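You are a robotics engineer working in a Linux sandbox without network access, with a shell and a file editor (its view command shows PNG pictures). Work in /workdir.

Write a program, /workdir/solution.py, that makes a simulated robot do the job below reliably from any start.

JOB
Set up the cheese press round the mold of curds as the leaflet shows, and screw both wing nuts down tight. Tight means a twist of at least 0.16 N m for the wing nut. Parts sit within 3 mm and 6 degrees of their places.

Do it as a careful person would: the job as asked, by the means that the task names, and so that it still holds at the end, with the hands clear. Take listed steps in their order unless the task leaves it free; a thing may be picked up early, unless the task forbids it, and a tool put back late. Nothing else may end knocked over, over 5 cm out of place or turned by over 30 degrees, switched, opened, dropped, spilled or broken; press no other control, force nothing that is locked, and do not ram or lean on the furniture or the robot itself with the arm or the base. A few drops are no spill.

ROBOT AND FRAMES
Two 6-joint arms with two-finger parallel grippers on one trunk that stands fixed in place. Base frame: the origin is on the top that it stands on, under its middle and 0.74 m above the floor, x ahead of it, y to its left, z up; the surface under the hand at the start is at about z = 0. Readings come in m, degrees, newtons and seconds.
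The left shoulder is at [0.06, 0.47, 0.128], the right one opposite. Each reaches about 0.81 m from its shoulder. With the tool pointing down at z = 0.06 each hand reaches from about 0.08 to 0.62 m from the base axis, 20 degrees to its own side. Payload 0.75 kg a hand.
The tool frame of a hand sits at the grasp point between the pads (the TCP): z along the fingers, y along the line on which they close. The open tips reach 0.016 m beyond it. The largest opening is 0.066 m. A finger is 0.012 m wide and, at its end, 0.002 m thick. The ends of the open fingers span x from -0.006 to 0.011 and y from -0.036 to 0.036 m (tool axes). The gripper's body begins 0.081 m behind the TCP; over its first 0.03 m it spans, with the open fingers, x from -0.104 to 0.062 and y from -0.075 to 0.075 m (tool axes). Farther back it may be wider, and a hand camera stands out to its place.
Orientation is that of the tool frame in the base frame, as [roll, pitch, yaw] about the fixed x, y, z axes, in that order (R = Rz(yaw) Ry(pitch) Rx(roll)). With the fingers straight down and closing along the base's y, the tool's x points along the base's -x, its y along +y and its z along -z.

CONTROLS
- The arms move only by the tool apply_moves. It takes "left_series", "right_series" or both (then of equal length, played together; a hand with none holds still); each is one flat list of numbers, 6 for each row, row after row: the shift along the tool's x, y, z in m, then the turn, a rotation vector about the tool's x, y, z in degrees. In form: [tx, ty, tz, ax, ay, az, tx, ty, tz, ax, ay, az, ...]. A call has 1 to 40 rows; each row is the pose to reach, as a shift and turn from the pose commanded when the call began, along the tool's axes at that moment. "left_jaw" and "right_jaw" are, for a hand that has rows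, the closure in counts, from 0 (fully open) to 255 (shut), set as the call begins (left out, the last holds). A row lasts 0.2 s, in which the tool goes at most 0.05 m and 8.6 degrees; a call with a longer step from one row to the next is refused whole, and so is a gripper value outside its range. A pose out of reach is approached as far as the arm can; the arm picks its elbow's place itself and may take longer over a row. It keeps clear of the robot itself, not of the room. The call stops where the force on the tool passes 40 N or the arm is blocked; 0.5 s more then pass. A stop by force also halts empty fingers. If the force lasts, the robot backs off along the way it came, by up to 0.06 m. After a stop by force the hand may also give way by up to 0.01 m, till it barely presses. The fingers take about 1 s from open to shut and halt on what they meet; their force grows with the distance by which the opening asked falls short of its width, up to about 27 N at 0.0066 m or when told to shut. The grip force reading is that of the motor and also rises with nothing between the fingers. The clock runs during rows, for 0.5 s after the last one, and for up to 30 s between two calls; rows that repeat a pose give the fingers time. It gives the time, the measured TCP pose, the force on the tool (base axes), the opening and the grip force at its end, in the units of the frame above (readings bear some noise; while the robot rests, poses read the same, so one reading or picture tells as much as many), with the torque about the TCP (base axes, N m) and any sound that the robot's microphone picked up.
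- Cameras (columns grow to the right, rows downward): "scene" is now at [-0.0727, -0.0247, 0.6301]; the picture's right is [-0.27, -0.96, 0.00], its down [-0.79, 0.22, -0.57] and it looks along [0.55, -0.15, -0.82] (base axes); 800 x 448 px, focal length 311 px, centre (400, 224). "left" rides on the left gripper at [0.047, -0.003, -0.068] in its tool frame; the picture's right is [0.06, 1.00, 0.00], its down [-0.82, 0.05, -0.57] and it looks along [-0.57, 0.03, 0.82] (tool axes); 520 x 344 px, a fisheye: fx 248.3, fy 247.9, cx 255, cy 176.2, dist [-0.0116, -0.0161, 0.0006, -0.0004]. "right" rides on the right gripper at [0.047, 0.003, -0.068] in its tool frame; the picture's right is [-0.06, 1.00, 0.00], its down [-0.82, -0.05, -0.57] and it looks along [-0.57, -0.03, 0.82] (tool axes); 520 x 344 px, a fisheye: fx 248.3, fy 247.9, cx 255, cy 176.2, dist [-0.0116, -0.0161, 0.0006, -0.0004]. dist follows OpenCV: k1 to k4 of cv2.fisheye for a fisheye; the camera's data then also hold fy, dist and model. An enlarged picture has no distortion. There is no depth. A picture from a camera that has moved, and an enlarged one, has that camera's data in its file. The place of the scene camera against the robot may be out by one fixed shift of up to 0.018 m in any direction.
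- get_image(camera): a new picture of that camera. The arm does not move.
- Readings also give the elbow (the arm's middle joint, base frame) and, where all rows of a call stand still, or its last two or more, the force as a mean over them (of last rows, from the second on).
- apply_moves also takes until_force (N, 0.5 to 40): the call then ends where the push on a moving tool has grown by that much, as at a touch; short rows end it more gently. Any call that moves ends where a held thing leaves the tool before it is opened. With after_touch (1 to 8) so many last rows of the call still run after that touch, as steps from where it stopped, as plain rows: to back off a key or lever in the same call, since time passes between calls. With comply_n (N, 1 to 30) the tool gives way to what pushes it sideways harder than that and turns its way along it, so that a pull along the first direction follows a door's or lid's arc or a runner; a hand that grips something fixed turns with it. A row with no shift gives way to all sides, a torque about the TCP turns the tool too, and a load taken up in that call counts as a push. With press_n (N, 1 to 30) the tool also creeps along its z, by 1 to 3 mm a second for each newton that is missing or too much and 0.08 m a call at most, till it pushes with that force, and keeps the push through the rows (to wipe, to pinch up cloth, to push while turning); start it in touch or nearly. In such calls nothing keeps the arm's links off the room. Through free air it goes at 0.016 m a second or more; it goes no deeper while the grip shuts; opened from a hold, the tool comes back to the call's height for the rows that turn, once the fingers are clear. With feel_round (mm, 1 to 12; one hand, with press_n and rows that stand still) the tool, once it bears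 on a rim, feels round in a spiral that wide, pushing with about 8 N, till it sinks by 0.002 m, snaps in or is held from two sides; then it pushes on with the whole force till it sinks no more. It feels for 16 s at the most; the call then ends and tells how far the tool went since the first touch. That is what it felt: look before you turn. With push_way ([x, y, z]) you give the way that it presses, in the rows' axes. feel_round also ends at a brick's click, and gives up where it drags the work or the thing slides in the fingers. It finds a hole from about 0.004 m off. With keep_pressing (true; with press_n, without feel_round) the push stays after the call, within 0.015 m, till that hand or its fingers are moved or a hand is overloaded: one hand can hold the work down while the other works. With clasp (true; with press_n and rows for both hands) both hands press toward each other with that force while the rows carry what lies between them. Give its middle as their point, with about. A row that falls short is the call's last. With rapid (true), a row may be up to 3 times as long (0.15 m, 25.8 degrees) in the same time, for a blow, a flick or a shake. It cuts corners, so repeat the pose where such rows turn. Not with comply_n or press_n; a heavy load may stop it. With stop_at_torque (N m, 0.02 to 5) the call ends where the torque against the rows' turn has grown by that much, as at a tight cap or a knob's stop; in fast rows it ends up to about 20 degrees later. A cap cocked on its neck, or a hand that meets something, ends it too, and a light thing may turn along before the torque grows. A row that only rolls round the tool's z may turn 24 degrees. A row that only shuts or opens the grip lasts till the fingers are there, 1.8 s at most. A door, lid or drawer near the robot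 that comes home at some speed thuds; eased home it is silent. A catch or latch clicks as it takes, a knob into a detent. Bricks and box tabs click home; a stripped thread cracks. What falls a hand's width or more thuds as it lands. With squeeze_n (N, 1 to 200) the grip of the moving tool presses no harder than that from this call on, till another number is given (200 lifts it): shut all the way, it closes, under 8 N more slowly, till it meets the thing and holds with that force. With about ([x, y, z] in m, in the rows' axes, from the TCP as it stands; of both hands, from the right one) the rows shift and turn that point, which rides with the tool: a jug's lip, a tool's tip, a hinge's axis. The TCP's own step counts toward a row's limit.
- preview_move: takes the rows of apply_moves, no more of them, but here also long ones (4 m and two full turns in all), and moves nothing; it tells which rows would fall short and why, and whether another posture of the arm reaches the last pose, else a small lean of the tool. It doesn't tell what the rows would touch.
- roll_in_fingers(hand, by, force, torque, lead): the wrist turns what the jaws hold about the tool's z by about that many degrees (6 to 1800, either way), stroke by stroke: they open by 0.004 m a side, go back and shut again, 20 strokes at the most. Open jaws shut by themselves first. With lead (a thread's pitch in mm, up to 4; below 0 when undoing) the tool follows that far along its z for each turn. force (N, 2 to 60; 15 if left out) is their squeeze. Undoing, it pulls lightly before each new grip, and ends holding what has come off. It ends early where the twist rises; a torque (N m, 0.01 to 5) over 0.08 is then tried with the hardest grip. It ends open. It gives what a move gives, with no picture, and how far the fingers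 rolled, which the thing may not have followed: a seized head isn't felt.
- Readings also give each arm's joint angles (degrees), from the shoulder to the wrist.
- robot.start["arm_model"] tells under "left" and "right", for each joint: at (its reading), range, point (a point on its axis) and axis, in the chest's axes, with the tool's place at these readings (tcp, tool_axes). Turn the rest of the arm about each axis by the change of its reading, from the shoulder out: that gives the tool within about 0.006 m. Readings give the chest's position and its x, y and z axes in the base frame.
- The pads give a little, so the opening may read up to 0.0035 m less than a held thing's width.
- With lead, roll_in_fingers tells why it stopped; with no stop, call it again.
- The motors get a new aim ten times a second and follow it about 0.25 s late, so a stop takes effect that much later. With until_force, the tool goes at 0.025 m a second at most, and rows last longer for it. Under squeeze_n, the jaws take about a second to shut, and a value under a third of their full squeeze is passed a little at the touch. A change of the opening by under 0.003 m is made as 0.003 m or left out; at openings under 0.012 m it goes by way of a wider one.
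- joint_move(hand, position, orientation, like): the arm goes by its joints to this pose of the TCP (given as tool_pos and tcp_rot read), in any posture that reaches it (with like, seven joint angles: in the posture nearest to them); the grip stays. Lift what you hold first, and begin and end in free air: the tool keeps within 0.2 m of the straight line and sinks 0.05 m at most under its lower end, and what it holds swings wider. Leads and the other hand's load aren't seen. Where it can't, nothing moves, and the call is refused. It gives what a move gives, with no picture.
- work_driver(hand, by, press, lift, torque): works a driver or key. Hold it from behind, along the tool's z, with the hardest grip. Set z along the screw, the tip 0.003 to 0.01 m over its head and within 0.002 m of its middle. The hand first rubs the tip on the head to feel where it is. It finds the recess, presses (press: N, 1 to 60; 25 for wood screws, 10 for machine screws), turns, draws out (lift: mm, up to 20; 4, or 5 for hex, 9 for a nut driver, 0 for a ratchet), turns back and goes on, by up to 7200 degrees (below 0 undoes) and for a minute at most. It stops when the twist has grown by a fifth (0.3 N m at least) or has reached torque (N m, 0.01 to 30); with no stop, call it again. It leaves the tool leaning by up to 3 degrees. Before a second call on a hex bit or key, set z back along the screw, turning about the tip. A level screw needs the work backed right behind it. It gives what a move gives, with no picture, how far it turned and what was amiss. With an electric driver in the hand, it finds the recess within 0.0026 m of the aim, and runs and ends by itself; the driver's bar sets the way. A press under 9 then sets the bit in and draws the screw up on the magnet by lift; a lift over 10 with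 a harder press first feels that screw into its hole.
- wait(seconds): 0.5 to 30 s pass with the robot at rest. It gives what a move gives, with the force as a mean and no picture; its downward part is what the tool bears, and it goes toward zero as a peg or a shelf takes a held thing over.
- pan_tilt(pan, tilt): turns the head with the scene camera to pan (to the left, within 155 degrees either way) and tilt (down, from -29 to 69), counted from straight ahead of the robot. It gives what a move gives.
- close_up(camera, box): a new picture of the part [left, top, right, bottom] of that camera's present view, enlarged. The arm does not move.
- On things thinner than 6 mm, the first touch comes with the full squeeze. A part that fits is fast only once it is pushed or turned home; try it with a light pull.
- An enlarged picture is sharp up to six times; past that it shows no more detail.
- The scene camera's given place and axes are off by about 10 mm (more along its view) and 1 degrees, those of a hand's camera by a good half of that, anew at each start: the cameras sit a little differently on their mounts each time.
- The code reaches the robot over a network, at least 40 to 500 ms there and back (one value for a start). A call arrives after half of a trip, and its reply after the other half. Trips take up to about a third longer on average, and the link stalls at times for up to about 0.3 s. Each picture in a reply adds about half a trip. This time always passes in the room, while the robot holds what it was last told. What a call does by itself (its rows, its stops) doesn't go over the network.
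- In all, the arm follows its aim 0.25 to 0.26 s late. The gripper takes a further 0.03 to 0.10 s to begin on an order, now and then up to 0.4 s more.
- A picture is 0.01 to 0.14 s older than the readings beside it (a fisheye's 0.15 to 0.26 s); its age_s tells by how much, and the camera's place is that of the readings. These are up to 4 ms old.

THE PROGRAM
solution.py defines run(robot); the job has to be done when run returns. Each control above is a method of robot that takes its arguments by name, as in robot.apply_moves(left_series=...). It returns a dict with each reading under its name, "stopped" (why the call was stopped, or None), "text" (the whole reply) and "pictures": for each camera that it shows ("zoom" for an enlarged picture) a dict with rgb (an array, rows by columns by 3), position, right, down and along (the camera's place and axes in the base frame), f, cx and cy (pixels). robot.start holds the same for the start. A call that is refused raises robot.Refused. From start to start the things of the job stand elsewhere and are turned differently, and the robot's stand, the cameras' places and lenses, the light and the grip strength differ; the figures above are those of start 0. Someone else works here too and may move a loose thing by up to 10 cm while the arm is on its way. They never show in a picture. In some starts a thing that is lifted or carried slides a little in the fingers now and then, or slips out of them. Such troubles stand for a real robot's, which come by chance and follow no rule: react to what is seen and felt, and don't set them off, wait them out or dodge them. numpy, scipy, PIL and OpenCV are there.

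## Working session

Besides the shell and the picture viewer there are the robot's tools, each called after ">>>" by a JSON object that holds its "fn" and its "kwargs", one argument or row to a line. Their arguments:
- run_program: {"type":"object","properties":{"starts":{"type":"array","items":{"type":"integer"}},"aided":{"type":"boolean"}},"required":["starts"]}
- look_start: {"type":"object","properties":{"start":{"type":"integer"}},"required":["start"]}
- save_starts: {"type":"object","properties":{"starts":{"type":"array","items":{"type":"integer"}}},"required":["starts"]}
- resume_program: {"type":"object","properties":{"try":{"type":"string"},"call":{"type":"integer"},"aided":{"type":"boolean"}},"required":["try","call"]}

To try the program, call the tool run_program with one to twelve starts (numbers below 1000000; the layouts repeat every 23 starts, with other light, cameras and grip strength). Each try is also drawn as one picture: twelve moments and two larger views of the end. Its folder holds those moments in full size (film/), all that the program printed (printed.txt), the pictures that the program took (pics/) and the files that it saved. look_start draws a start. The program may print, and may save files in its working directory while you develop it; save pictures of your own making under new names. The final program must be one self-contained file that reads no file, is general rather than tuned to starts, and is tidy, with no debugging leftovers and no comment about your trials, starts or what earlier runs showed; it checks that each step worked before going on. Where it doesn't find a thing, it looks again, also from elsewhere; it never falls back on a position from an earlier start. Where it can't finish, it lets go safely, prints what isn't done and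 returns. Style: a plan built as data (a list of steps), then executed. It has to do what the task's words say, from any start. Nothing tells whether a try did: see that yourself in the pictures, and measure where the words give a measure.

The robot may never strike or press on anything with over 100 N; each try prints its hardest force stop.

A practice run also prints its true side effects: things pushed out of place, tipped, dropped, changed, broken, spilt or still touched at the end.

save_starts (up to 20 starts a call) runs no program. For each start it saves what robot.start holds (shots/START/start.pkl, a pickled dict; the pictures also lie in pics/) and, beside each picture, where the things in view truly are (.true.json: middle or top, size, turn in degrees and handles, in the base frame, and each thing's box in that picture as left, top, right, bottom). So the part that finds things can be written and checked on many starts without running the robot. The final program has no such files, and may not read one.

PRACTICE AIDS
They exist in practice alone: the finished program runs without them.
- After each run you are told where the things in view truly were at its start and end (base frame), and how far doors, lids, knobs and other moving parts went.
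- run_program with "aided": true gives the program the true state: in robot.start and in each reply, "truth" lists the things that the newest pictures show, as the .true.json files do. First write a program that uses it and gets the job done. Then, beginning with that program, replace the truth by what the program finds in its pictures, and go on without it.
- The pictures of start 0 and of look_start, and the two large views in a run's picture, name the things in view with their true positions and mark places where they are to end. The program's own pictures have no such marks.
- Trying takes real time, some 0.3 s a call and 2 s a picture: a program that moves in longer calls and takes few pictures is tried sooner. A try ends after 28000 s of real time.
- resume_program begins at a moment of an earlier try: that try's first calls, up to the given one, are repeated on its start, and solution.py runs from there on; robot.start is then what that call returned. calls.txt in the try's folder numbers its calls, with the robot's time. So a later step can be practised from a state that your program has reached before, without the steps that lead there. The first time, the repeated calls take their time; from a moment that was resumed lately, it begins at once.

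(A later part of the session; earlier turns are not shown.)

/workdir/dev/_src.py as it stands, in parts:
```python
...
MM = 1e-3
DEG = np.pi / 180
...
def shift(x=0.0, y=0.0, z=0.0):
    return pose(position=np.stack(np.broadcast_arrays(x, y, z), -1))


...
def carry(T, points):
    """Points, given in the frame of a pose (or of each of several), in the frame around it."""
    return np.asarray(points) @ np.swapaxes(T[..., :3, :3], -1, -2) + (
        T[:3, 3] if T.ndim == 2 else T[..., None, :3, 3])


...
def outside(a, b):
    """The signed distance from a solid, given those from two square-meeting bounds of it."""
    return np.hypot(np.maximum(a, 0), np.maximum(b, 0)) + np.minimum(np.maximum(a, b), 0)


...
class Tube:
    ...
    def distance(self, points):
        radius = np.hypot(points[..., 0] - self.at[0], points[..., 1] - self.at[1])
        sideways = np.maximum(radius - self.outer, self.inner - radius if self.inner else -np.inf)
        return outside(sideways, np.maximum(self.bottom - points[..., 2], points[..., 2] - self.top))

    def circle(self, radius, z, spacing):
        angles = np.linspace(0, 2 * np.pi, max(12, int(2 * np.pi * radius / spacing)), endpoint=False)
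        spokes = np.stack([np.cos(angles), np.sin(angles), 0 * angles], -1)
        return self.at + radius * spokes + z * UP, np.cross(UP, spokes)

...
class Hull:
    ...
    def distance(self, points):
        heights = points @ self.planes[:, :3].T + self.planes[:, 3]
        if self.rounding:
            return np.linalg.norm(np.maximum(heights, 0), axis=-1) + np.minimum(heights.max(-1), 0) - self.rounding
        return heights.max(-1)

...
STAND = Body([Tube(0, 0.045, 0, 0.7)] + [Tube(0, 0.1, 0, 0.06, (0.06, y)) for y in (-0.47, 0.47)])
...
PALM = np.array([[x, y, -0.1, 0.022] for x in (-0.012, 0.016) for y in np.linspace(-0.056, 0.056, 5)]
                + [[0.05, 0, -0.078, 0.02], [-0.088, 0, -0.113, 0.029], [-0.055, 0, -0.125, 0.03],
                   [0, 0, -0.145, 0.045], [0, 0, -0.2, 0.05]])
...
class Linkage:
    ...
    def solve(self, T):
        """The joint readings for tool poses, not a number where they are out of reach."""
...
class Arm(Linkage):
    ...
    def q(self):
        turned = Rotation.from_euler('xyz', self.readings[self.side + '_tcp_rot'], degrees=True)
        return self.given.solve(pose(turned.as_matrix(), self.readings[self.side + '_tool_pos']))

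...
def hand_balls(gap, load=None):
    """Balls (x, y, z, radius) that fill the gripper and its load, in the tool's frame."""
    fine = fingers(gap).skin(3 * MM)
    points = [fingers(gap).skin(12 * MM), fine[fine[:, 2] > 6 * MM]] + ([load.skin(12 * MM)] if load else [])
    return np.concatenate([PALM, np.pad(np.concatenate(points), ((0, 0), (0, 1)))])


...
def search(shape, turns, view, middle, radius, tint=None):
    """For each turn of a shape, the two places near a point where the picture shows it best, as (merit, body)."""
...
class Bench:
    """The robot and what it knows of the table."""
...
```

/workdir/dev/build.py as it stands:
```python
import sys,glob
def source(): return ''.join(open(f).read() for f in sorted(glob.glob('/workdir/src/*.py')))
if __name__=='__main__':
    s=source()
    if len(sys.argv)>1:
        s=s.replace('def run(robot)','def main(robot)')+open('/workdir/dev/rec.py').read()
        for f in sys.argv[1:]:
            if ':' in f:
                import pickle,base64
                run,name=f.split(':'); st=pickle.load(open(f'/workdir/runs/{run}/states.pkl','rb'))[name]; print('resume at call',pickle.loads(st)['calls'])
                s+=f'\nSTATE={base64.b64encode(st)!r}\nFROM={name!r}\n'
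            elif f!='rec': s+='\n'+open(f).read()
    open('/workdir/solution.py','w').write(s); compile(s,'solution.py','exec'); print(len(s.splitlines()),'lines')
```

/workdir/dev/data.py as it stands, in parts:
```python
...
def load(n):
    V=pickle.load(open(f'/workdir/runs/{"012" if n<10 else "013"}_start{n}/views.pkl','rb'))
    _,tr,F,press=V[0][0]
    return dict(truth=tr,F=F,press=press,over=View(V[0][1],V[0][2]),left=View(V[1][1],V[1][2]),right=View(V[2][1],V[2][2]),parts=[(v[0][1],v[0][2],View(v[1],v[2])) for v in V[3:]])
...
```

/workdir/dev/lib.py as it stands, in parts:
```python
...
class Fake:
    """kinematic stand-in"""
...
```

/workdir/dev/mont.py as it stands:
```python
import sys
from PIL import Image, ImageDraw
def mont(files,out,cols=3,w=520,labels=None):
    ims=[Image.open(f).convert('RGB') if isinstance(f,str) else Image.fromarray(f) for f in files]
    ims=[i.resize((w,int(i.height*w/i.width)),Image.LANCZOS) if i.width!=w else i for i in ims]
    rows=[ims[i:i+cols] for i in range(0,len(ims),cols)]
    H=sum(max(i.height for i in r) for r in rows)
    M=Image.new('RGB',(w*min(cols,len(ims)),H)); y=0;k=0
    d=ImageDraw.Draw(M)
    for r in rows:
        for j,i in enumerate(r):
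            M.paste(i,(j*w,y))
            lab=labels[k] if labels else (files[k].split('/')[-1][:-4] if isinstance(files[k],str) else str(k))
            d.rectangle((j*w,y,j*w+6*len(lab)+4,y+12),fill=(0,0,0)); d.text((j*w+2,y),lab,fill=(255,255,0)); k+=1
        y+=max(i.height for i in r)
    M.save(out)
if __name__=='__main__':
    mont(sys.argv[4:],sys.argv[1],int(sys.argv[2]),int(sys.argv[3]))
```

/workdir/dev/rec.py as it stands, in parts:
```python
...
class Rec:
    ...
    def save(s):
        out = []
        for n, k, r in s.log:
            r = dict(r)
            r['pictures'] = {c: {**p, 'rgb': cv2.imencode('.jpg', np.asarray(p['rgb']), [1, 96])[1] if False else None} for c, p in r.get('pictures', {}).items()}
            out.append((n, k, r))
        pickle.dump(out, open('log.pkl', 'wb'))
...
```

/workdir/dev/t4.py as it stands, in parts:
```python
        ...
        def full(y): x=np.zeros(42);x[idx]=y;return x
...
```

>>> {"fn": "run_program", "kwargs": {
  "starts": [4],
  "aided": true
}}

```text
start 4: the program ran to its end; ended at 195 s after 622 calls; force stops 0; side effects: none; picture: runs/027_start4/film.png
truly, at the start (base frame, m): drip pan middle [0.183, 0.321, 0.021], turned 6.0 degrees; cheese mold middle [0.473, 0.351, 0.053], turned 65.0 degrees; follower disc middle [0.358, -0.229, 0.026], turned 158.0 degrees; pusher block middle [0.396, -0.43, 0.035], turned 18.0 degrees; cross bar middle [0.455, -0.305, 0.02], turned -90.0 degrees; thrust collar middle [0.251, -0.257, 0.017], turned 81.0 degrees; thrust collar middle [0.17, -0.269, 0.007], turned 28.0 degrees; wing nut middle [0.223, -0.354, 0.019], turned -161.0 degrees; wing nut middle [0.249, -0.44, 0.019], turned -141.0 degrees; cheese press base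 middle [0.305, 0.0, 0.095], turned -90.0 degrees; blue peg board middle [0.355, -0.305, 0.009], turned -90.0 degrees; cheese press leaflet middle [0.645, 0.0, 0.133], turned -90.0 degrees; blue cutting board middle [0.32, 0.346, 0.005], turned -100.0 degrees
truly, at the end (base frame, m): drip pan middle [0.183, 0.321, 0.021], turned 6.0 degrees; cheese mold middle [0.473, 0.351, 0.053], turned 65.0 degrees; follower disc middle [0.358, -0.229, 0.026], turned 158.0 degrees; pusher block middle [0.396, -0.43, 0.035], turned 18.0 degrees; cross bar middle [0.455, -0.305, 0.02], turned -90.0 degrees; thrust collar middle [0.251, -0.257, 0.017], turned 81.0 degrees; thrust collar middle [0.17, -0.269, 0.007], turned 28.0 degrees; wing nut middle [0.223, -0.354, 0.019], turned -161.0 degrees; wing nut middle [0.249, -0.44, 0.019], turned -141.0 degrees; cheese press base middle [0.305, 0.0, 0.095], turned -90.0 degrees; blue peg board middle [0.355, -0.305, 0.009], turned -90.0 degrees; cheese press leaflet middle [0.645, 0.0, 0.133], turned -90.0 degrees; blue cutting board middle [0.32, 0.346, 0.005], turned -100.0 degrees
clock: 195.3
left_tool_pos: [0.2883, -0.0017, 0.2227]
left_tcp_rot: [179.0, -0.5, 179.7]
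left_ft_force: [0.7, 0.3, -0.8]
left_ft_torque: [0.01, 0.0, 0.01]
left_finger_gap: 0.066
left_gripper_force: 0.0
left_joint angles: [64.1, 45.8, 0.0, 19.0, 0.0, 116.3, 63.8]
left_elbow: [0.172, 0.2389, 0.2949]
right_tool_pos: [0.1891, -0.4692, 0.0601]
right_tcp_rot: [179.7, 0.6, -179.7]
right_ft_force: [4.2, -1.9, -0.3]
right_ft_torque: [0.0, -0.12, 0.0]
right_finger_gap: 0.02
right_gripper_force: 0.0
right_joint angles: [-0.2, -37.9, 0.0, 156.1, 0.3, 61.3, -0.7]
right_elbow: [-0.0771, -0.47, 0.401]
right hand out of reach, approached as far as the arm can: row 5 (row 5: the arm would meet the robot's body; short by 0.012 m and 0.0 degrees)
right joints allow a turn about the tool's z of: [0.0, 0.0]
chest position: [0.0001, 0.0, 0.128]
chest axes: [[1.0, 0.0, 0.0], [0.0, 1.0, 0.0], [0.0, 0.0, 1.0]]
head pan, tilt: [8.3, 61.8] None
Traceback (most recent call last):
  File "solution.py", line 1776, in run
    main(rec)
    ~~~~^^^^^
  File "solution.py", line 1801, in main
    try: slide(arm,shift(.16,-.47,.06)@turn('y',np.pi))
         ~~~~~^^^^^^^^^^^^^^^^^^^^^^^^^^^^^^^^^^^^^^^^^
  File "solution.py", line 761, in slide
    stopped = arm.send(path[[*range(rows), -1]], **options)
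  File "solution.py", line 656, in send
    stopped = self.command(difference(steps, np.eye(4)) / ([1] * 3 + [DEG] * 3), **options)
  File "solution.py", line 626, in command
    raise Setback(f'the {self.side} arm cannot reach there')
<run_path>.Setback: the right arm cannot reach there
```

```bash
cd /workdir/dev; cat > t34.py <<'E'
from lib import *
import re
D=pickle.load(open('/workdir/runs/027_start4/prev.pkl','rb')); arm=Bench(Fake(4)).arms[1]
S=[]
for gap,az,R,z,n,t in D:
    m=re.search(r'\(row (\d+): ([^;]*); short by ([\d.]+) m and ([\d.]+) deg',t)
    if not m: r=.08
    elif int(m[1])!=n or 'body' not in m[2]: continue
    else: r=.08+float(m[3])
    if m and float(m[4])>1: continue
    S.append((gap,shift(.06+r*np.cos(az),-.47+r*np.sin(az),z)@R,r,z,bool(m)))
print(len(D),len(S),sum(s[4] for s in S))
S=[s for s in S if s[4]]
T=np.array([s[1] for s in S]); q=arm.solve(T); print('elbow',np.percentile(q[:,2]/DEG,[0,10,50,90,100])); print('r',np.percentile([s[2] for s in S],[0,10,50,90,100]))
B={g:hand_balls(g) for g in(.056,.036,.02)}
P=[(carry(s[1],B[s[0]][:,:3]),B[s[0]][:,3]) for s in S]
c=np.array([np.min(STAND.distance(p,.2)-r) for p,r in P]); print('old',np.percentile(c/MM,[0,5,25,50,75,95,100]))
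RZ=[(np.hypot(p[:,0]-.06,p[:,1]+.47),p[:,2],r) for p,r in P]
def cl(x,parts=False):
    out=[]
    for rr,z,r in RZ:
        d=[outside(rr-x[2*i],z-x[2*i+1])-r for i in range(len(x)//2)]
        out.append(np.min(d))
    return np.array(out)
for x0 in ([.11,.03,.08,.1],[.11,.03,.085,.09,.06,.2],[.12,.02,.1,.06,.08,.1,.05,.2]):
    f=least_squares(lambda x:cl(x[:-1])-x[-1]*.1,x0+[0.],loss='soft_l1',f_scale=.003); print(f.x.round(3),np.percentile(f.fun/MM,[0,5,25,50,75,95,100]))
pickle.dump(S,open('/tmp/S.pkl','wb'))
import matplotlib; 
E
python3 t34.py
```

```text
616 560 527
elbow [134.23 141.95 150.02 156.54 170.76]
r [0.09 0.12 0.14 0.17 0.26]
old [-8.22  3.23 10.75 15.97 21.52 31.49 54.61]
[ 0.26  0.21  0.26  0.24 -1.48] [-19.34 -11.86  -4.64   0.36   3.96  10.51  23.  ]
[ 0.2  -0.16  0.17  0.14  0.11  0.2  -0.56] [-19.31 -11.41  -4.2    0.14   3.64   9.81  19.99]
[ 0.44  0.3   0.41  0.38  0.36  0.4   0.33  0.46 -2.97] [-18.81 -10.19  -3.79   0.17   3.6    7.85  16.88]Traceback (most recent call last):
  File "/workdir/dev/t34.py", line 28, in <module>
    import matplotlib;
    ^^^^^^^^^^^^^^^^^
ModuleNotFoundError: No module named 'matplotlib'
```

```bash
cd /workdir/dev; cat > t35.py <<'E'
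from lib import *
S=pickle.load(open('/tmp/S.pkl','rb')); arm=Bench(Fake(4)).arms[1]
T=np.array([s[1] for s in S]); G=np.array([s[0] for s in S])
# hypothesis: base = sphere(s) on the waist axis; hand = a few spheres, some riding with the fingers
def model(x,nb,nh,nf):
    b=x[:2*nb].reshape(-1,2); h=x[2*nb:2*nb+4*nh].reshape(-1,4); f=x[2*nb+4*nh:].reshape(-1,4)
    C=np.tile(np.concatenate([h,h*[1,-1,1,1],f,f*[1,-1,1,1]]),(len(T),1,1))
    C[:,2*nh:2*nh+nf,1]+=G[:,None]/2; C[:,2*nh+nf:,1]-=G[:,None]/2
    P=np.einsum('nij,nkj->nki',T[:,:3,:3],C[...,:3])+T[:,None,:3,3]
    rr=np.hypot(P[...,0]-.06,P[...,1]+.47)
    return np.stack([np.hypot(rr,P[...,2]-z)-r-C[...,3] for z,r in b],-1).reshape(len(T),-1)
rng=np.random.default_rng(0); res=[]
for k in range(30):
    x0=np.concatenate([[0.0,.11,.12,.07],np.array([[0,.06,-.1,.02],[-.09,0,-.11,.03],[.04,0,-.1,.03],[0,0,-.2,.04]]).ravel(),np.array([[0,0,.01,.01],[.02,.02,-.05,.02]]).ravel()]); x0=x0+rng.normal(0,.008,len(x0))
    f=least_squares(lambda x:np.concatenate([model(x,2,4,2).min(1),(x-x0)*.05]),x0,loss='soft_l1',f_scale=.003); res.append((f.cost,f.x,f.fun[:len(T)]))
res.sort(key=lambda r:r[0])
for c,x,fun in res[:3]: print(np.percentile(fun/MM,[0,5,25,50,75,95,100]),'\n',x[:4]/MM,'\n',x[4:].reshape(-1,4)/MM,np.bincount(model(x,2,4,2).argmin(1),minlength=24).reshape(-1,2).T)
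E
python3 t35.py
```

```text
[-24.01 -12.69  -4.86   0.14   3.94  10.87  18.77] 
 [ 40.81 102.88  98.98  53.46] 
 [[   3.19   83.12 -102.91   14.69]
 [-119.9    32.01 -120.66    0.94]
 [  85.13  -13.17  -91.93   -8.72]
 [  -7.4     2.17 -203.66   46.64]
 [   2.1    -1.08   -9.99   26.12]
 [  -0.48    3.67  -56.62   46.35]] [[  9   3   8   0  13   8  13   0  93 123 113 142]
 [  0   0   0   0   0   2   0   0   0   0   0   0]]
[-23.97 -12.77  -4.87   0.19   4.    10.74  18.76] 
 [ 40.8  111.05 117.9   50.25] 
 [[   4.71   85.79 -101.69    3.6 ]
 [-116.02   30.86 -123.08   -4.02]
 [  73.24    6.9   -94.26   -4.61]
 [  -4.13    1.01 -210.1    44.39]
 [   2.1    -1.08  -10.09   17.99]
 [  -0.48    3.69  -56.6    38.16]] [[  9   3  13   0  13   8   8   0  93 123 113 142]
 [  0   0   0   0   0   2   0   0   0   0   0   0]]
[-24.   -12.74  -4.84   0.12   4.02  10.73  18.81] 
 [ 40.87 104.62  82.43  70.33] 
 [[   4.14   85.42 -102.81   11.04]
 [-102.41  -21.03 -129.61   15.63]
 [  74.23    7.42  -94.13    0.79]
 [   2.74   -6.09 -205.93   38.1 ]
 [   2.09   -1.09  -10.18   24.47]
 [  -0.48    3.63  -56.61   44.58]] [[  8   9  13   0  13   3   8   0  93 124 113 142]
 [  0   1   0   0   0   0   0   0   0   0   0   0]]
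```

```bash
cd /workdir/dev; cat > t36.py <<'E'
from lib import *
S=pickle.load(open('/tmp/S.pkl','rb'))
r=np.array([s[2] for s in S]); u,c=np.unique(r.round(3),return_counts=True); print(dict(zip(u.tolist(),c.tolist())))
E
python3 t36.py
```

```text
{0.085: 3, 0.087: 1, 0.088: 1, 0.089: 1, 0.09: 4, 0.091: 1, 0.092: 1, 0.094: 2, 0.095: 2, 0.096: 1, 0.097: 2, 0.098: 2, 0.1: 1, 0.101: 2, 0.102: 2, 0.106: 1, 0.107: 1, 0.108: 1, 0.112: 2, 0.113: 1, 0.114: 1, 0.115: 5, 0.116: 4, 0.117: 1, 0.119: 4, 0.12: 5, 0.121: 7, 0.122: 2, 0.123: 1, 0.124: 10, 0.125: 7, 0.126: 10, 0.127: 6, 0.128: 7, 0.129: 10, 0.13: 11, 0.131: 10, 0.132: 14, 0.133: 11, 0.134: 7, 0.135: 26, 0.136: 12, 0.137: 3, 0.138: 13, 0.139: 8, 0.14: 12, 0.141: 8, 0.142: 7, 0.143: 15, 0.144: 20, 0.145: 10, 0.146: 6, 0.147: 9, 0.148: 6, 0.149: 10, 0.15: 8, 0.151: 14, 0.152: 4, 0.153: 8, 0.154: 7, 0.155: 6, 0.156: 13, 0.157: 6, 0.158: 8, 0.159: 8, 0.16: 4, 0.161: 12, 0.162: 7, 0.163: 7, 0.164: 7, 0.165: 6, 0.166: 5, 0.167: 2, 0.168: 4, 0.169: 3, 0.17: 1, 0.171: 3, 0.172: 3, 0.173: 2, 0.174: 3, 0.176: 2, 0.177: 4, 0.18: 3, 0.181: 2, 0.182: 1, 0.183: 2, 0.184: 1, 0.185: 1, 0.186: 2, 0.187: 3, 0.19: 1, 0.192: 2, 0.193: 1, 0.194: 2, 0.195: 2, 0.196: 3, 0.197: 1, 0.199: 3, 0.204: 2, 0.206: 1, 0.208: 2, 0.215: 2, 0.223: 1, 0.23: 1, 0.262: 1}
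```

```bash
cd /workdir/dev; cat > t36.py <<'E'
from lib import *
S=pickle.load(open('/tmp/S.pkl','rb')); arm=Bench(Fake(4)).arms[1]
B={g:hand_balls(g) for g in(.056,.036,.02)}
im=np.full((700,1400,3),255,np.uint8)
for g,T,r,z,_ in S:
    p=carry(T,B[g][:,:3]); rr=np.hypot(p[:,0]-.06,p[:,1]+.47); d=np.hypot(rr,p[:,2]-.04)-B[g][:,3]; i=d.argmin(); az=np.arctan2(T[1,3]+.47,T[0,3]-.06)
    col=(255,0,0) if i<len(PALM) else {.056:(0,150,0),.036:(0,0,255),.02:(0,0,0)}[g]
    cv2.circle(im,(int(200+az/DEG*6),int(700-(d[i]-.07)*7000)),3,col,-1)
    cv2.circle(im,(int(720+(rr[i]-B[g][i,3])*3500),int(680-p[i,2]*3500)),3,col,-1)
Image.fromarray(im).save('/tmp/m.png')
E
python3 t36.py
```

```text
(no output)
```

View /tmp/m.png

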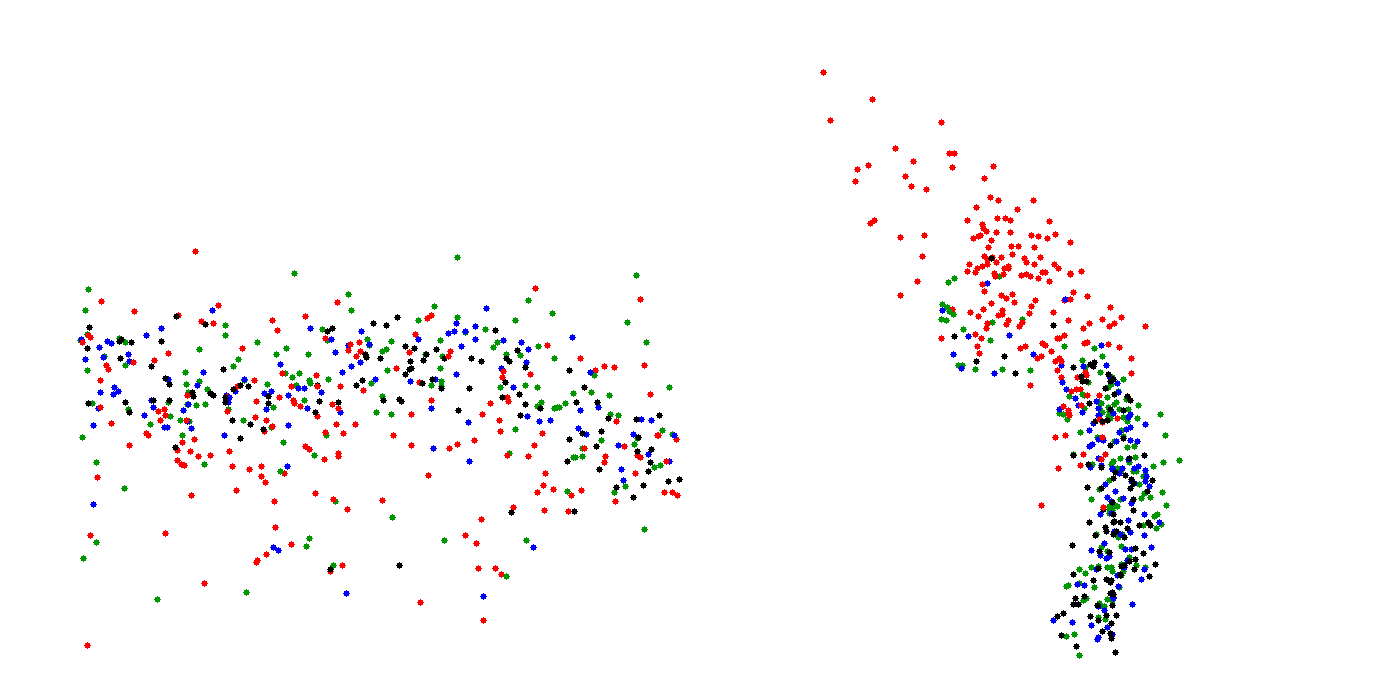

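```bash
cd /workdir/dev; cat > t35.py <<'E'
from lib import *
S=pickle.load(open('/tmp/S.pkl','rb')); arm=Bench(Fake(4)).arms[1]
T=np.array([s[1] for s in S]); G=np.array([s[0] for s in S])
def model(x,nb,nh,nf):
    b=x[:4*nb].reshape(-1,4); b=np.concatenate([b,b*[1,-1,1,1]]); h=x[4*nb:4*nb+4*nh].reshape(-1,4); f=x[4*nb+4*nh:].reshape(-1,4)
    C=np.tile(np.concatenate([h,h*[1,-1,1,1],f,f*[1,-1,1,1]]),(len(T),1,1))
    C[:,2*nh:2*nh+nf,1]+=G[:,None]/2; C[:,2*nh+nf:,1]-=G[:,None]/2
    P=np.einsum('nij,nkj->nki',T[:,:3,:3],C[...,:3])+T[:,None,:3,3]-[.06,-.47,0]
    return np.linalg.norm(P[:,:,None]-b[:,:3],axis=-1)-b[:,3]-C[...,3:]
rng=np.random.default_rng(int(sys.argv[1])); res=[]
for k in range(14):
    x0=np.concatenate([[0.04,.03,.04,.07],np.array([[0,.06,-.1,.02],[-.09,0,-.11,.03],[.04,0,-.1,.03],[0,0,-.2,.04]]).ravel(),np.array([[0,0,0,.015],[0,.01,-.03,.02],[.01,.02,-.06,.03]]).ravel()]); x0=x0+rng.normal(0,.006,len(x0))
    f=least_squares(lambda x:np.concatenate([model(x,1,4,3).min((1,2)),(x-x0)*.03]),x0,loss='soft_l1',f_scale=.002); res.append((f.cost,f.x,f.fun[:len(T)]))
res.sort(key=lambda r:r[0])
for c,x,fun in res[:1]: print(np.percentile(fun/MM,[0,5,25,50,75,95,100]),'\n',x.reshape(-1,4)/MM,np.bincount(model(x,1,4,3).min(2).argmin(1),minlength=14))
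E
(python3 t35.py 0 >/tmp/a.txt & python3 t35.py 1 > /tmp/b.txt; wait); cat /tmp/a.txt /tmp/b.txt
```

```text
[-22.46  -7.93  -1.93  -0.09   2.03   8.38  26.24] 
 [[  34.36   25.46   53.83   61.26]
 [  12.87   86.9   -93.98   13.74]
 [ -77.65    0.18 -141.38   53.15]
 [  77.39   10.77  -82.96    0.59]
 [   1.56   -0.15 -200.88   36.22]
 [   1.92    1.19   -6.8    28.28]
 [  21.26   21.11  -41.87   20.06]
 [ -22.56   23.18  -39.38   17.59]] [ 17   4  13   0  20  11  14   0  91  72  39 115  73  58]
[-23.96  -9.08  -1.93  -0.09   2.06   7.78  26.03] 
 [[  33.89   25.28   53.79   58.44]
 [   6.77   82.18  -97.37   22.98]
 [-107.6   -21.47 -113.48   20.43]
 [  78.29    9.57  -83.3     3.67]
 [   3.07   -2.53 -201.37   42.55]
 [   1.86    1.2    -6.97   31.56]
 [ -21.9    22.39  -39.91   21.84]
 [  21.22   21.06  -41.91   23.34]] [ 19  10  13   0  21   4  14   0  92  36  73 114  58  73]
```

```bash
cd /workdir/dev; cat > t35.py <<'E'
from lib import *
S=pickle.load(open('/tmp/S.pkl','rb')); arm=Bench(Fake(4)).arms[1]
B={g:hand_balls(g) for g in(.056,.036,.02)}
P=[(carry(s[1],B[s[0]][:,:3])-[.06,-.47,0],B[s[0]][:,3]) for s in S]
def cl(x):
    out=[];w=[]
    for p,r in P:
        d=np.linalg.norm(np.stack([np.maximum(p[:,0]-x[0],0),np.maximum(abs(p[:,1])-x[1],0),np.maximum(p[:,2]-x[2],0)+np.maximum(x[4]-p[:,2],0)],1),axis=1)-x[3]-r
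        out.append(d.min()); w.append(d.argmin())
    return np.array(out),np.array(w)
f=least_squares(lambda x:cl(x)[0],[.034,.025,.055,.085,.03],loss='soft_l1',f_scale=.003); print(f.x.round(4),np.percentile(f.fun/MM,[0,5,25,50,75,95,100]))
w=cl(f.x)[1]; z=np.array([s[3] for s in S]); ln=np.array([np.arccos(-s[1][2,2]) for s in S])
for name,m in (('palm',w<len(PALM)),('fing',w>=len(PALM)),('low',z<.03),('high',z>.03),('low,r<.14',(z<.03)&(np.array([s[2] for s in S])<.14))): print(name,m.sum(),np.percentile(f.fun[m]/MM,[0,5,25,50,75,95,100]))
E
python3 t35.py
```

```text
[ 0.03  0.02 -0.17  0.26  0.08] [-20.81 -10.33  -1.28  -0.06   1.54   5.87  29.82]
palm 82 [-20.81 -19.21 -13.4   -5.34  -2.41   2.96   6.08]
fing 445 [-5.5  -2.08 -0.81  0.22  1.71  6.51 29.82]
low 370 [-20.81 -14.4   -1.87  -0.59   1.1    4.69   9.79]
high 157 [-4.09 -1.24 -0.21  0.5   2.57 14.99 29.82]
low,r<.14 120 [-18.34  -5.82  -1.86  -1.07  -0.52   1.53   7.94]
```

```bash
cd /workdir; ls; ls src dev runs 2>/dev/null | head -120; wc -l src/*
```

```text
dev
pics
runs
shots
solution.py
src
start0
dev:
_src.py
aid.py
build.py
data.py
e1.py
e10.py
e2.py
e3.py
e4.py
e5.py
e6.py
e7.py
e8.py
e9.py
ed.py
explib.py
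geo.py
lib.py
mont.py
off.py
rec.py
servo.py
servo2.py
servo3.py
servo4.py
t10.py
t11.py
t12.py
t13.py
t14.py
t15.py
t16.py
t17.py
t18.py
t19.py
t20.py
t21.py
t22.py
t23.py
t24.py
t25.py
t26.py
t27.py
t28.py
t29.py
t3.py
t30.py
t31.py
t32.py
t33.py
t34.py
t35.py
t36.py
t4.py
t5.py
t6.py
t7.py
t8.py
t9.py
trace.py

runs:
002_start0
003_start0
004_start0
004_start4
005_start4
006_start0
007_start0
008_start0
008_start4
009_start2
009_start3
010_start11
010_start5
011_start11
011_start5
012_start0
012_start1
012_start2
012_start3
012_start4
012_start5
012_start6
012_start7
012_start8
012_start9
013_start10
013_start11
013_start12
013_start13
013_start14
013_start15
013_start16
013_start17
013_start18
013_start19
014_start14
014_start16
014_start19
014_start2
014_start3
015_start4
016_start4
017_start4
018_start4
019_start4
020_start4
021_start4
022_start4
023_start4
024_start4
025_start0
025_start16
025_start19
026_start4
027_start4

src:
   93 src/a_math.py
  101 src/b_view.py
  155 src/c_shape.py
   50 src/c_things.py
   84 src/c_zkinds.py
  178 src/d_arm.py
  127 src/e_motion.py
   76 src/f_fit.py
   93 src/f_search.py
  104 src/g_calibrate.py
  228 src/h_bench.py
  220 src/i_handle.py
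  240 src/k_plan.py
 1749 total
```

```bash
cd /workdir; cat src/a_math.py src/b_view.py src/c_shape.py
```

```text
"""Sets up the cheese press as its leaflet shows and screws both wing nuts tight.

The joint readings are some degrees off, so the arms and the cameras are first calibrated on the
press itself. Each part is then found in the pictures, stood upright if it lies, measured in the
fingers, lowered onto its place and checked there. Lengths are in metres, angles in radians, and a
pose is a 4 x 4 matrix in the base frame.
"""
import collections
import copy
import itertools

import cv2
import numpy as np
from scipy.optimize import least_squares
from scipy.sparse.csgraph import dijkstra
from scipy.spatial import ConvexHull
from scipy.spatial.transform import Rotation

MM = 1e-3
DEG = np.pi / 180
UNITS = np.array([MM] * 3 + [DEG] * 3)
UP = np.array([0.0, 0.0, 1.0])


class Setback(Exception):
    """An attempt did not work; the step may be tried again."""


# ---------------------------------------------------------------- poses

def unit(v):
    v = np.asarray(v, float)
    return v / (np.linalg.norm(v, axis=-1, keepdims=True) + 1e-12)


def pose(rotation=np.eye(3), position=(0, 0, 0)):
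    rotation, position = np.asarray(rotation, float), np.asarray(position, float)
    T = np.zeros(np.broadcast_shapes(rotation.shape[:-2], position.shape[:-1]) + (4, 4))
    T[..., :3, :3], T[..., :3, 3], T[..., 3, 3] = rotation, position, 1
    return T


def shift(x=0.0, y=0.0, z=0.0):
    return pose(position=np.stack(np.broadcast_arrays(x, y, z), -1))


def turn(axis, angle):
    """The pose turned about 'x', 'y' or 'z'; the angle may be an array."""
    i, j = {'x': (1, 2), 'y': (2, 0), 'z': (0, 1)}[axis]
    T = np.tile(np.eye(4), np.shape(angle) + (1, 1))
    T[..., i, i] = T[..., j, j] = np.cos(angle)
    T[..., j, i], T[..., i, j] = np.sin(angle), -np.sin(angle)
    return T


def inverse(T):
    return np.linalg.inv(T)


def carry(T, points):
    """Points, given in the frame of a pose (or of each of several), in the frame around it."""
    return np.asarray(points) @ np.swapaxes(T[..., :3, :3], -1, -2) + (
        T[:3, 3] if T.ndim == 2 else T[..., None, :3, 3])


def nudged(T, step):
    """The pose shifted by step[:3] and turned about its own origin by step[3:]."""
    return pose(cv2.Rodrigues(np.array(step[3:], float))[0] @ T[:3, :3], T[:3, 3] + step[:3])


def difference(T, origin):
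    """The step that nudges origin to T."""
    spin = Rotation.from_matrix(T[..., :3, :3] @ origin[:3, :3].T).as_rotvec()
    return np.concatenate([T[..., :3, 3] - origin[:3, 3], spin], -1)


def facing(position, z, x):
    """The pose whose z axis is z and whose x axis is as near to x as it can be."""
    z = unit(z)
    y = unit(np.cross(z, x))
    return pose(np.stack([np.cross(y, z), y, z], -1), position)


def heading(T):
    return np.arctan2(T[1, 0], T[0, 0])


def tilt(T):
    return np.arccos(np.clip(T[2, 2], -1, 1))


def wrapped(angle, period=2 * np.pi):
    return (angle + period / 2) % period - period / 2


# ---------------------------------------------------------------- pictures

def sample(image, pixels):
    """The image's interpolated values at an array of (column, row) places."""
    flat = pixels.reshape(-1, 2).astype(np.float32)
    padded = np.concatenate([flat, np.zeros((1024 - len(flat) % 1024, 2), np.float32)])
    values = cv2.remap(image, padded.reshape(-1, 1024, 2), None, cv2.INTER_LINEAR,
                       borderMode=cv2.BORDER_REPLICATE)
    return values.reshape((-1,) + image.shape[2:])[:len(flat)].reshape(pixels.shape[:-1] + image.shape[2:])


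def blurred(image, sigma):
    return cv2.GaussianBlur(image, (0, 0), sigma)


def peak(before, at, after):
    """Where the parabola through three neighbouring values has its top."""
    return np.clip(0.5 * (before - after) / np.minimum(before - 2 * at + after, -1e-9), -1, 1)


def camera_pose(picture):
    axes = np.array([picture['right'], picture['down'], picture['along']], float).T
    return pose(Rotation.from_matrix(axes).as_matrix(), picture['position'])


def framed(pixels, low, high, least):
    """A box round the pixels, of some least size, within the corners low and high."""
    pixels = np.clip(pixels, low, high)
    half = np.maximum(np.ptp(pixels, axis=0), least) / 2
    middle = np.clip((pixels.min(0) + pixels.max(0)) / 2, low + half, high - half)
    return np.round([*(middle - half), *(middle + half)]).astype(int).tolist()


class View:
    """An undistorted picture with its camera's pose, the colour of white in it and the bodies that screen it."""

    def __init__(self, picture, T, white=None, screens=()):
        self.T, self.white, self.screens = T, white, screens
        self.f = float(picture['f'])
        self.centre = np.array([picture['cx'], picture['cy']], float) - 0.5
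        self.rgb = blurred(np.asarray(picture['rgb'], np.float32), 0.7)
        self.size = np.array(self.rgb.shape[1::-1])

    @property
    def eye(self):
        return self.T[:3, 3]

    def project(self, points, T=None):
        T = self.T if T is None else T
        local = (points - T[:3, 3]) @ T[:3, :3]
        return local[..., :2] / np.maximum(local[..., 2:], 1e-3) * self.f + self.centre

    def rays(self, pixels, T=None):
        T = self.T if T is None else T
        flat = (pixels - self.centre) / self.f
        return np.concatenate([flat, np.ones_like(flat[..., :1])], -1) @ T[:3, :3].T

    def on_level(self, pixels, z, T=None):
        """Where the pixels' rays meet the level z."""
        T = self.T if T is None else T
        rays = self.rays(pixels, T)
        return T[:3, 3] + rays * (z - T[2, 3]) / np.minimum(rays[..., 2:], -1e-3)

    def shows(self, points, border=2):
        pixels = self.project(points)
        return np.all((pixels > border) & (pixels < self.size - 1 - border), -1)

    def scale(self, point):
        """Pixels to the metre at a point."""
        return self.f / max((point - self.eye) @ self.T[:3, 2], 1e-3)

    def from_above(self, T, xs, ys):
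        """The picture spread out on the x-y plane of a pose, x along its rows."""
        grid = np.stack(np.broadcast_arrays(xs[:, None], ys, 0.0), -1)
        points = carry(T, grid)
        return sample(self.rgb, self.project(points)) * self.shows(points)[..., None]

    def across(self, points, tangents):
        """The pixels of points on lines, and the lines' normals in the picture."""
        pixels = self.project(points)
        along = unit(self.project(points + 0.1 * MM * tangents) - pixels)
        return pixels, np.stack([along[..., 1], -along[..., 0]], -1)

    def edges(self, points, tangents, reach):
        """The best edge within reach (pixels) of each point: its pixel, its normal and its contrast."""
        pixels, normals = self.across(points, tangents)
        steps = np.arange(-np.ceil(reach) - 1.5, np.ceil(reach) + 1.6, 0.5)
        sideways = normals[:, None, None, ::-1] * [1, -1] * np.arange(-2, 3)[:, None]
        strips = pixels[:, None, None] + normals[:, None, None] * steps[:, None, None] + sideways
        shades = sample(self.rgb, strips)
        slopes = (shades[:, 2:] - shades[:, :-2]) / (shades.mean((1, 2, 3), keepdims=True) + 30)
        steps = steps[1:-1]
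        contrast = np.linalg.norm(slopes.mean(2), axis=-1) - 0.5 * np.linalg.norm(slopes.std(2), axis=-1)
        crest = np.zeros_like(contrast, bool)
        crest[:, 1:-1] = (contrast[:, 1:-1] >= contrast[:, :-2]) & (contrast[:, 1:-1] > contrast[:, 2:])
        merit = crest * np.sqrt(np.maximum(contrast, 0)) * np.exp(-0.7 * (steps / reach) ** 2)
        i, k = np.arange(len(points)), np.clip(merit.argmax(1), 1, len(steps) - 2)
        offsets = steps[k] + 0.5 * peak(contrast[i, k - 1], contrast[i, k], contrast[i, k + 1])
        return pixels + normals * offsets[:, None], normals, contrast[i, k] * crest[i, k]


# ---------------------------------------------------------------- shapes

def outside(a, b):
    """The signed distance from a solid, given those from two square-meeting bounds of it."""
    return np.hypot(np.maximum(a, 0), np.maximum(b, 0)) + np.minimum(np.maximum(a, b), 0)


def line(a, b, spacing):
    """Points along a line, and their tangents."""
    a, b = np.asarray(a, float), np.asarray(b, float)
    count = max(1, int(np.linalg.norm(b - a) / spacing))
    return a + (b - a) * (np.arange(count)[:, None] + 0.5) / count, np.tile(unit(b - a), (count, 1))


def joined(pieces):
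    return tuple(np.concatenate(column) for column in zip(*pieces))


class Tube:
    """An upright cylinder, with a bore if inner is not zero."""

    def __init__(self, inner, outer, bottom, top, at=(0, 0)):
        self.inner, self.outer, self.bottom, self.top = inner, outer, bottom, top
        self.at = np.array([*at, 0.0])

    def distance(self, points):
        radius = np.hypot(points[..., 0] - self.at[0], points[..., 1] - self.at[1])
        sideways = np.maximum(radius - self.outer, self.inner - radius if self.inner else -np.inf)
        return outside(sideways, np.maximum(self.bottom - points[..., 2], points[..., 2] - self.top))

    def circle(self, radius, z, spacing):
        angles = np.linspace(0, 2 * np.pi, max(12, int(2 * np.pi * radius / spacing)), endpoint=False)
        spokes = np.stack([np.cos(angles), np.sin(angles), 0 * angles], -1)
        return self.at + radius * spokes + z * UP, np.cross(UP, spokes)

    def outline(self, eye, spacing):
        pieces = [self.circle(radius, z, spacing)
                  for radius in (self.inner, self.outer) if radius for z in (self.bottom, self.top)]
        toward = (eye - self.at) * [1, 1, 0]
        cosine = self.outer / max(np.linalg.norm(toward), 1e-9)
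        for side in (-1, 1) if cosine < 1 else ():
            spoke = cosine * unit(toward) + side * np.sqrt(1 - cosine ** 2) * np.cross(UP, unit(toward))
            foot = self.at + self.outer * spoke
            pieces.append(line(foot + self.bottom * UP, foot + self.top * UP, spacing))
        return joined(pieces)

    def skin(self, spacing):
        levels = np.linspace(self.bottom, self.top, 2 + int((self.top - self.bottom) / spacing))
        return np.concatenate([self.circle(self.outer, z, spacing)[0] for z in levels])


class Hull:
    """The convex solid round some corners, grown by a radius that rounds its edges."""

    def __init__(self, corners, rounding=0.0):
        hull = ConvexHull(corners)
        self.rounding, self.planes = rounding, np.unique(hull.equations.round(7), axis=0)
        self.edges = [(hull.points[np.delete(hull.simplices[i], k)], hull.equations[[i, j], :3])
                      for i, others in enumerate(hull.neighbors) for k, j in enumerate(others)
                      if i < j and hull.equations[i, :3] @ hull.equations[j, :3] < 0.98]

    def distance(self, points):
        heights = points @ self.planes[:, :3].T + self.planes[:, 3]
        if self.rounding:
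            return np.linalg.norm(np.maximum(heights, 0), axis=-1) + np.minimum(heights.max(-1), 0) - self.rounding
        return heights.max(-1)

    def outline(self, eye, spacing):
        pieces = []
        for ends, normals in self.edges:
            fronts = normals @ (eye - ends[0]) > 0
            if fronts[0] != fronts[1] or (fronts[0] and not self.rounding):
                aside = unit(np.cross(ends[1] - ends[0], eye - ends[0]))
                pieces.append(line(*(ends + self.rounding * aside * np.sign(aside @ normals.sum(0))), spacing))
        return joined(pieces)

    def skin(self, spacing):
        grown = [ends + self.rounding * normals.sum(0) for ends, normals in self.edges]
        return np.concatenate([line(*ends, spacing)[0] for ends in grown] + [np.unique(np.vstack(grown), axis=0)])


def corners(xs, ys, zs):
    return list(itertools.product(xs, ys, zs))


def block(length, width, bottom, top, rounding=0.0):
    xs, ys = np.outer([length / 2 - rounding, width / 2 - rounding], [-1, 1])
    return Hull(corners(xs, ys, (bottom + rounding, top - rounding)), rounding)


class Body:
    """Solids at a pose. Marks are solids that add edges but no bulk, such as holes."""

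    def __init__(self, solids, marks=()):
        self.solids, self.marks, self.T = solids, marks, np.eye(4)
        self.rims = [solid.skin(0.01) for solid in solids]
        skin = np.concatenate(self.rims)
        self.middle, self.half = (skin.max(0) + skin.min(0)) / 2, np.ptp(skin, axis=0) / 2

    def at(self, T):
        moved = copy.copy(self)
        moved.T = T
        return moved

    @property
    def centre(self):
        return carry(self.T, self.middle)

    @property
    def leads(self):
        """The points that have to hit their marks when the body is put in its place."""
        return carry(self.T, [mark.at for mark in self.marks] or [np.zeros(3)])

    def distance(self, points, exact_within=0.05):
        local = (points - self.T[:3, 3]) @ self.T[:3, :3]
        distance = (np.abs(local - self.middle) - self.half).max(-1)
        near = distance < exact_within
        if near.any():
            distance[near] = np.min([solid.distance(local[near]) for solid in self.solids], 0)
        return distance

    def skin(self, spacing):
        return carry(self.T, np.concatenate([solid.skin(spacing) for solid in self.solids]))

    def outline(self, eye, spacing, others=()):
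        """Points and tangents of the edges that can be seen from the eye."""
        local_eye = carry(inverse(self.T), eye)
        points, tangents = joined([s.outline(local_eye, spacing) for s in (*self.solids, *self.marks)])
        points, tangents = carry(self.T, points), tangents @ self.T[:3, :3].T
        seen = ~hidden(points, eye, [self], -0.15 * MM)
        seen[seen] = ~hidden(points[seen], eye, others, 0.0)
        return points[seen], tangents[seen]


def hidden(points, eye, bodies, margin):
    """Which of the points have one of the bodies between themselves and the eye."""
    rays, length = unit(eye - points), np.linalg.norm(eye - points, axis=-1)
    gone, blocked = np.full(len(points), 0.4 * MM), np.zeros(len(points), bool)
    active = np.arange(len(points) if len(bodies) else 0)
    for step in range(40):
        if not len(active):
            break
        ahead = points[active] + rays[active] * gone[active, None]
        room = np.min([body.distance(ahead, 5 * MM) for body in bodies], 0)
        blocked[active] = room < margin
        gone[active] += np.maximum(room, 0.6 * MM + 0.03 * MM * step)
        active = active[~blocked[active] & (gone[active] < length[active])]
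    return blocked


def surroundings(body, margin):
    """The corners of a box round a body."""
    return carry(body.T, body.middle + np.array(corners(*[(-1, 1)] * 3)) * (body.half + margin))
```

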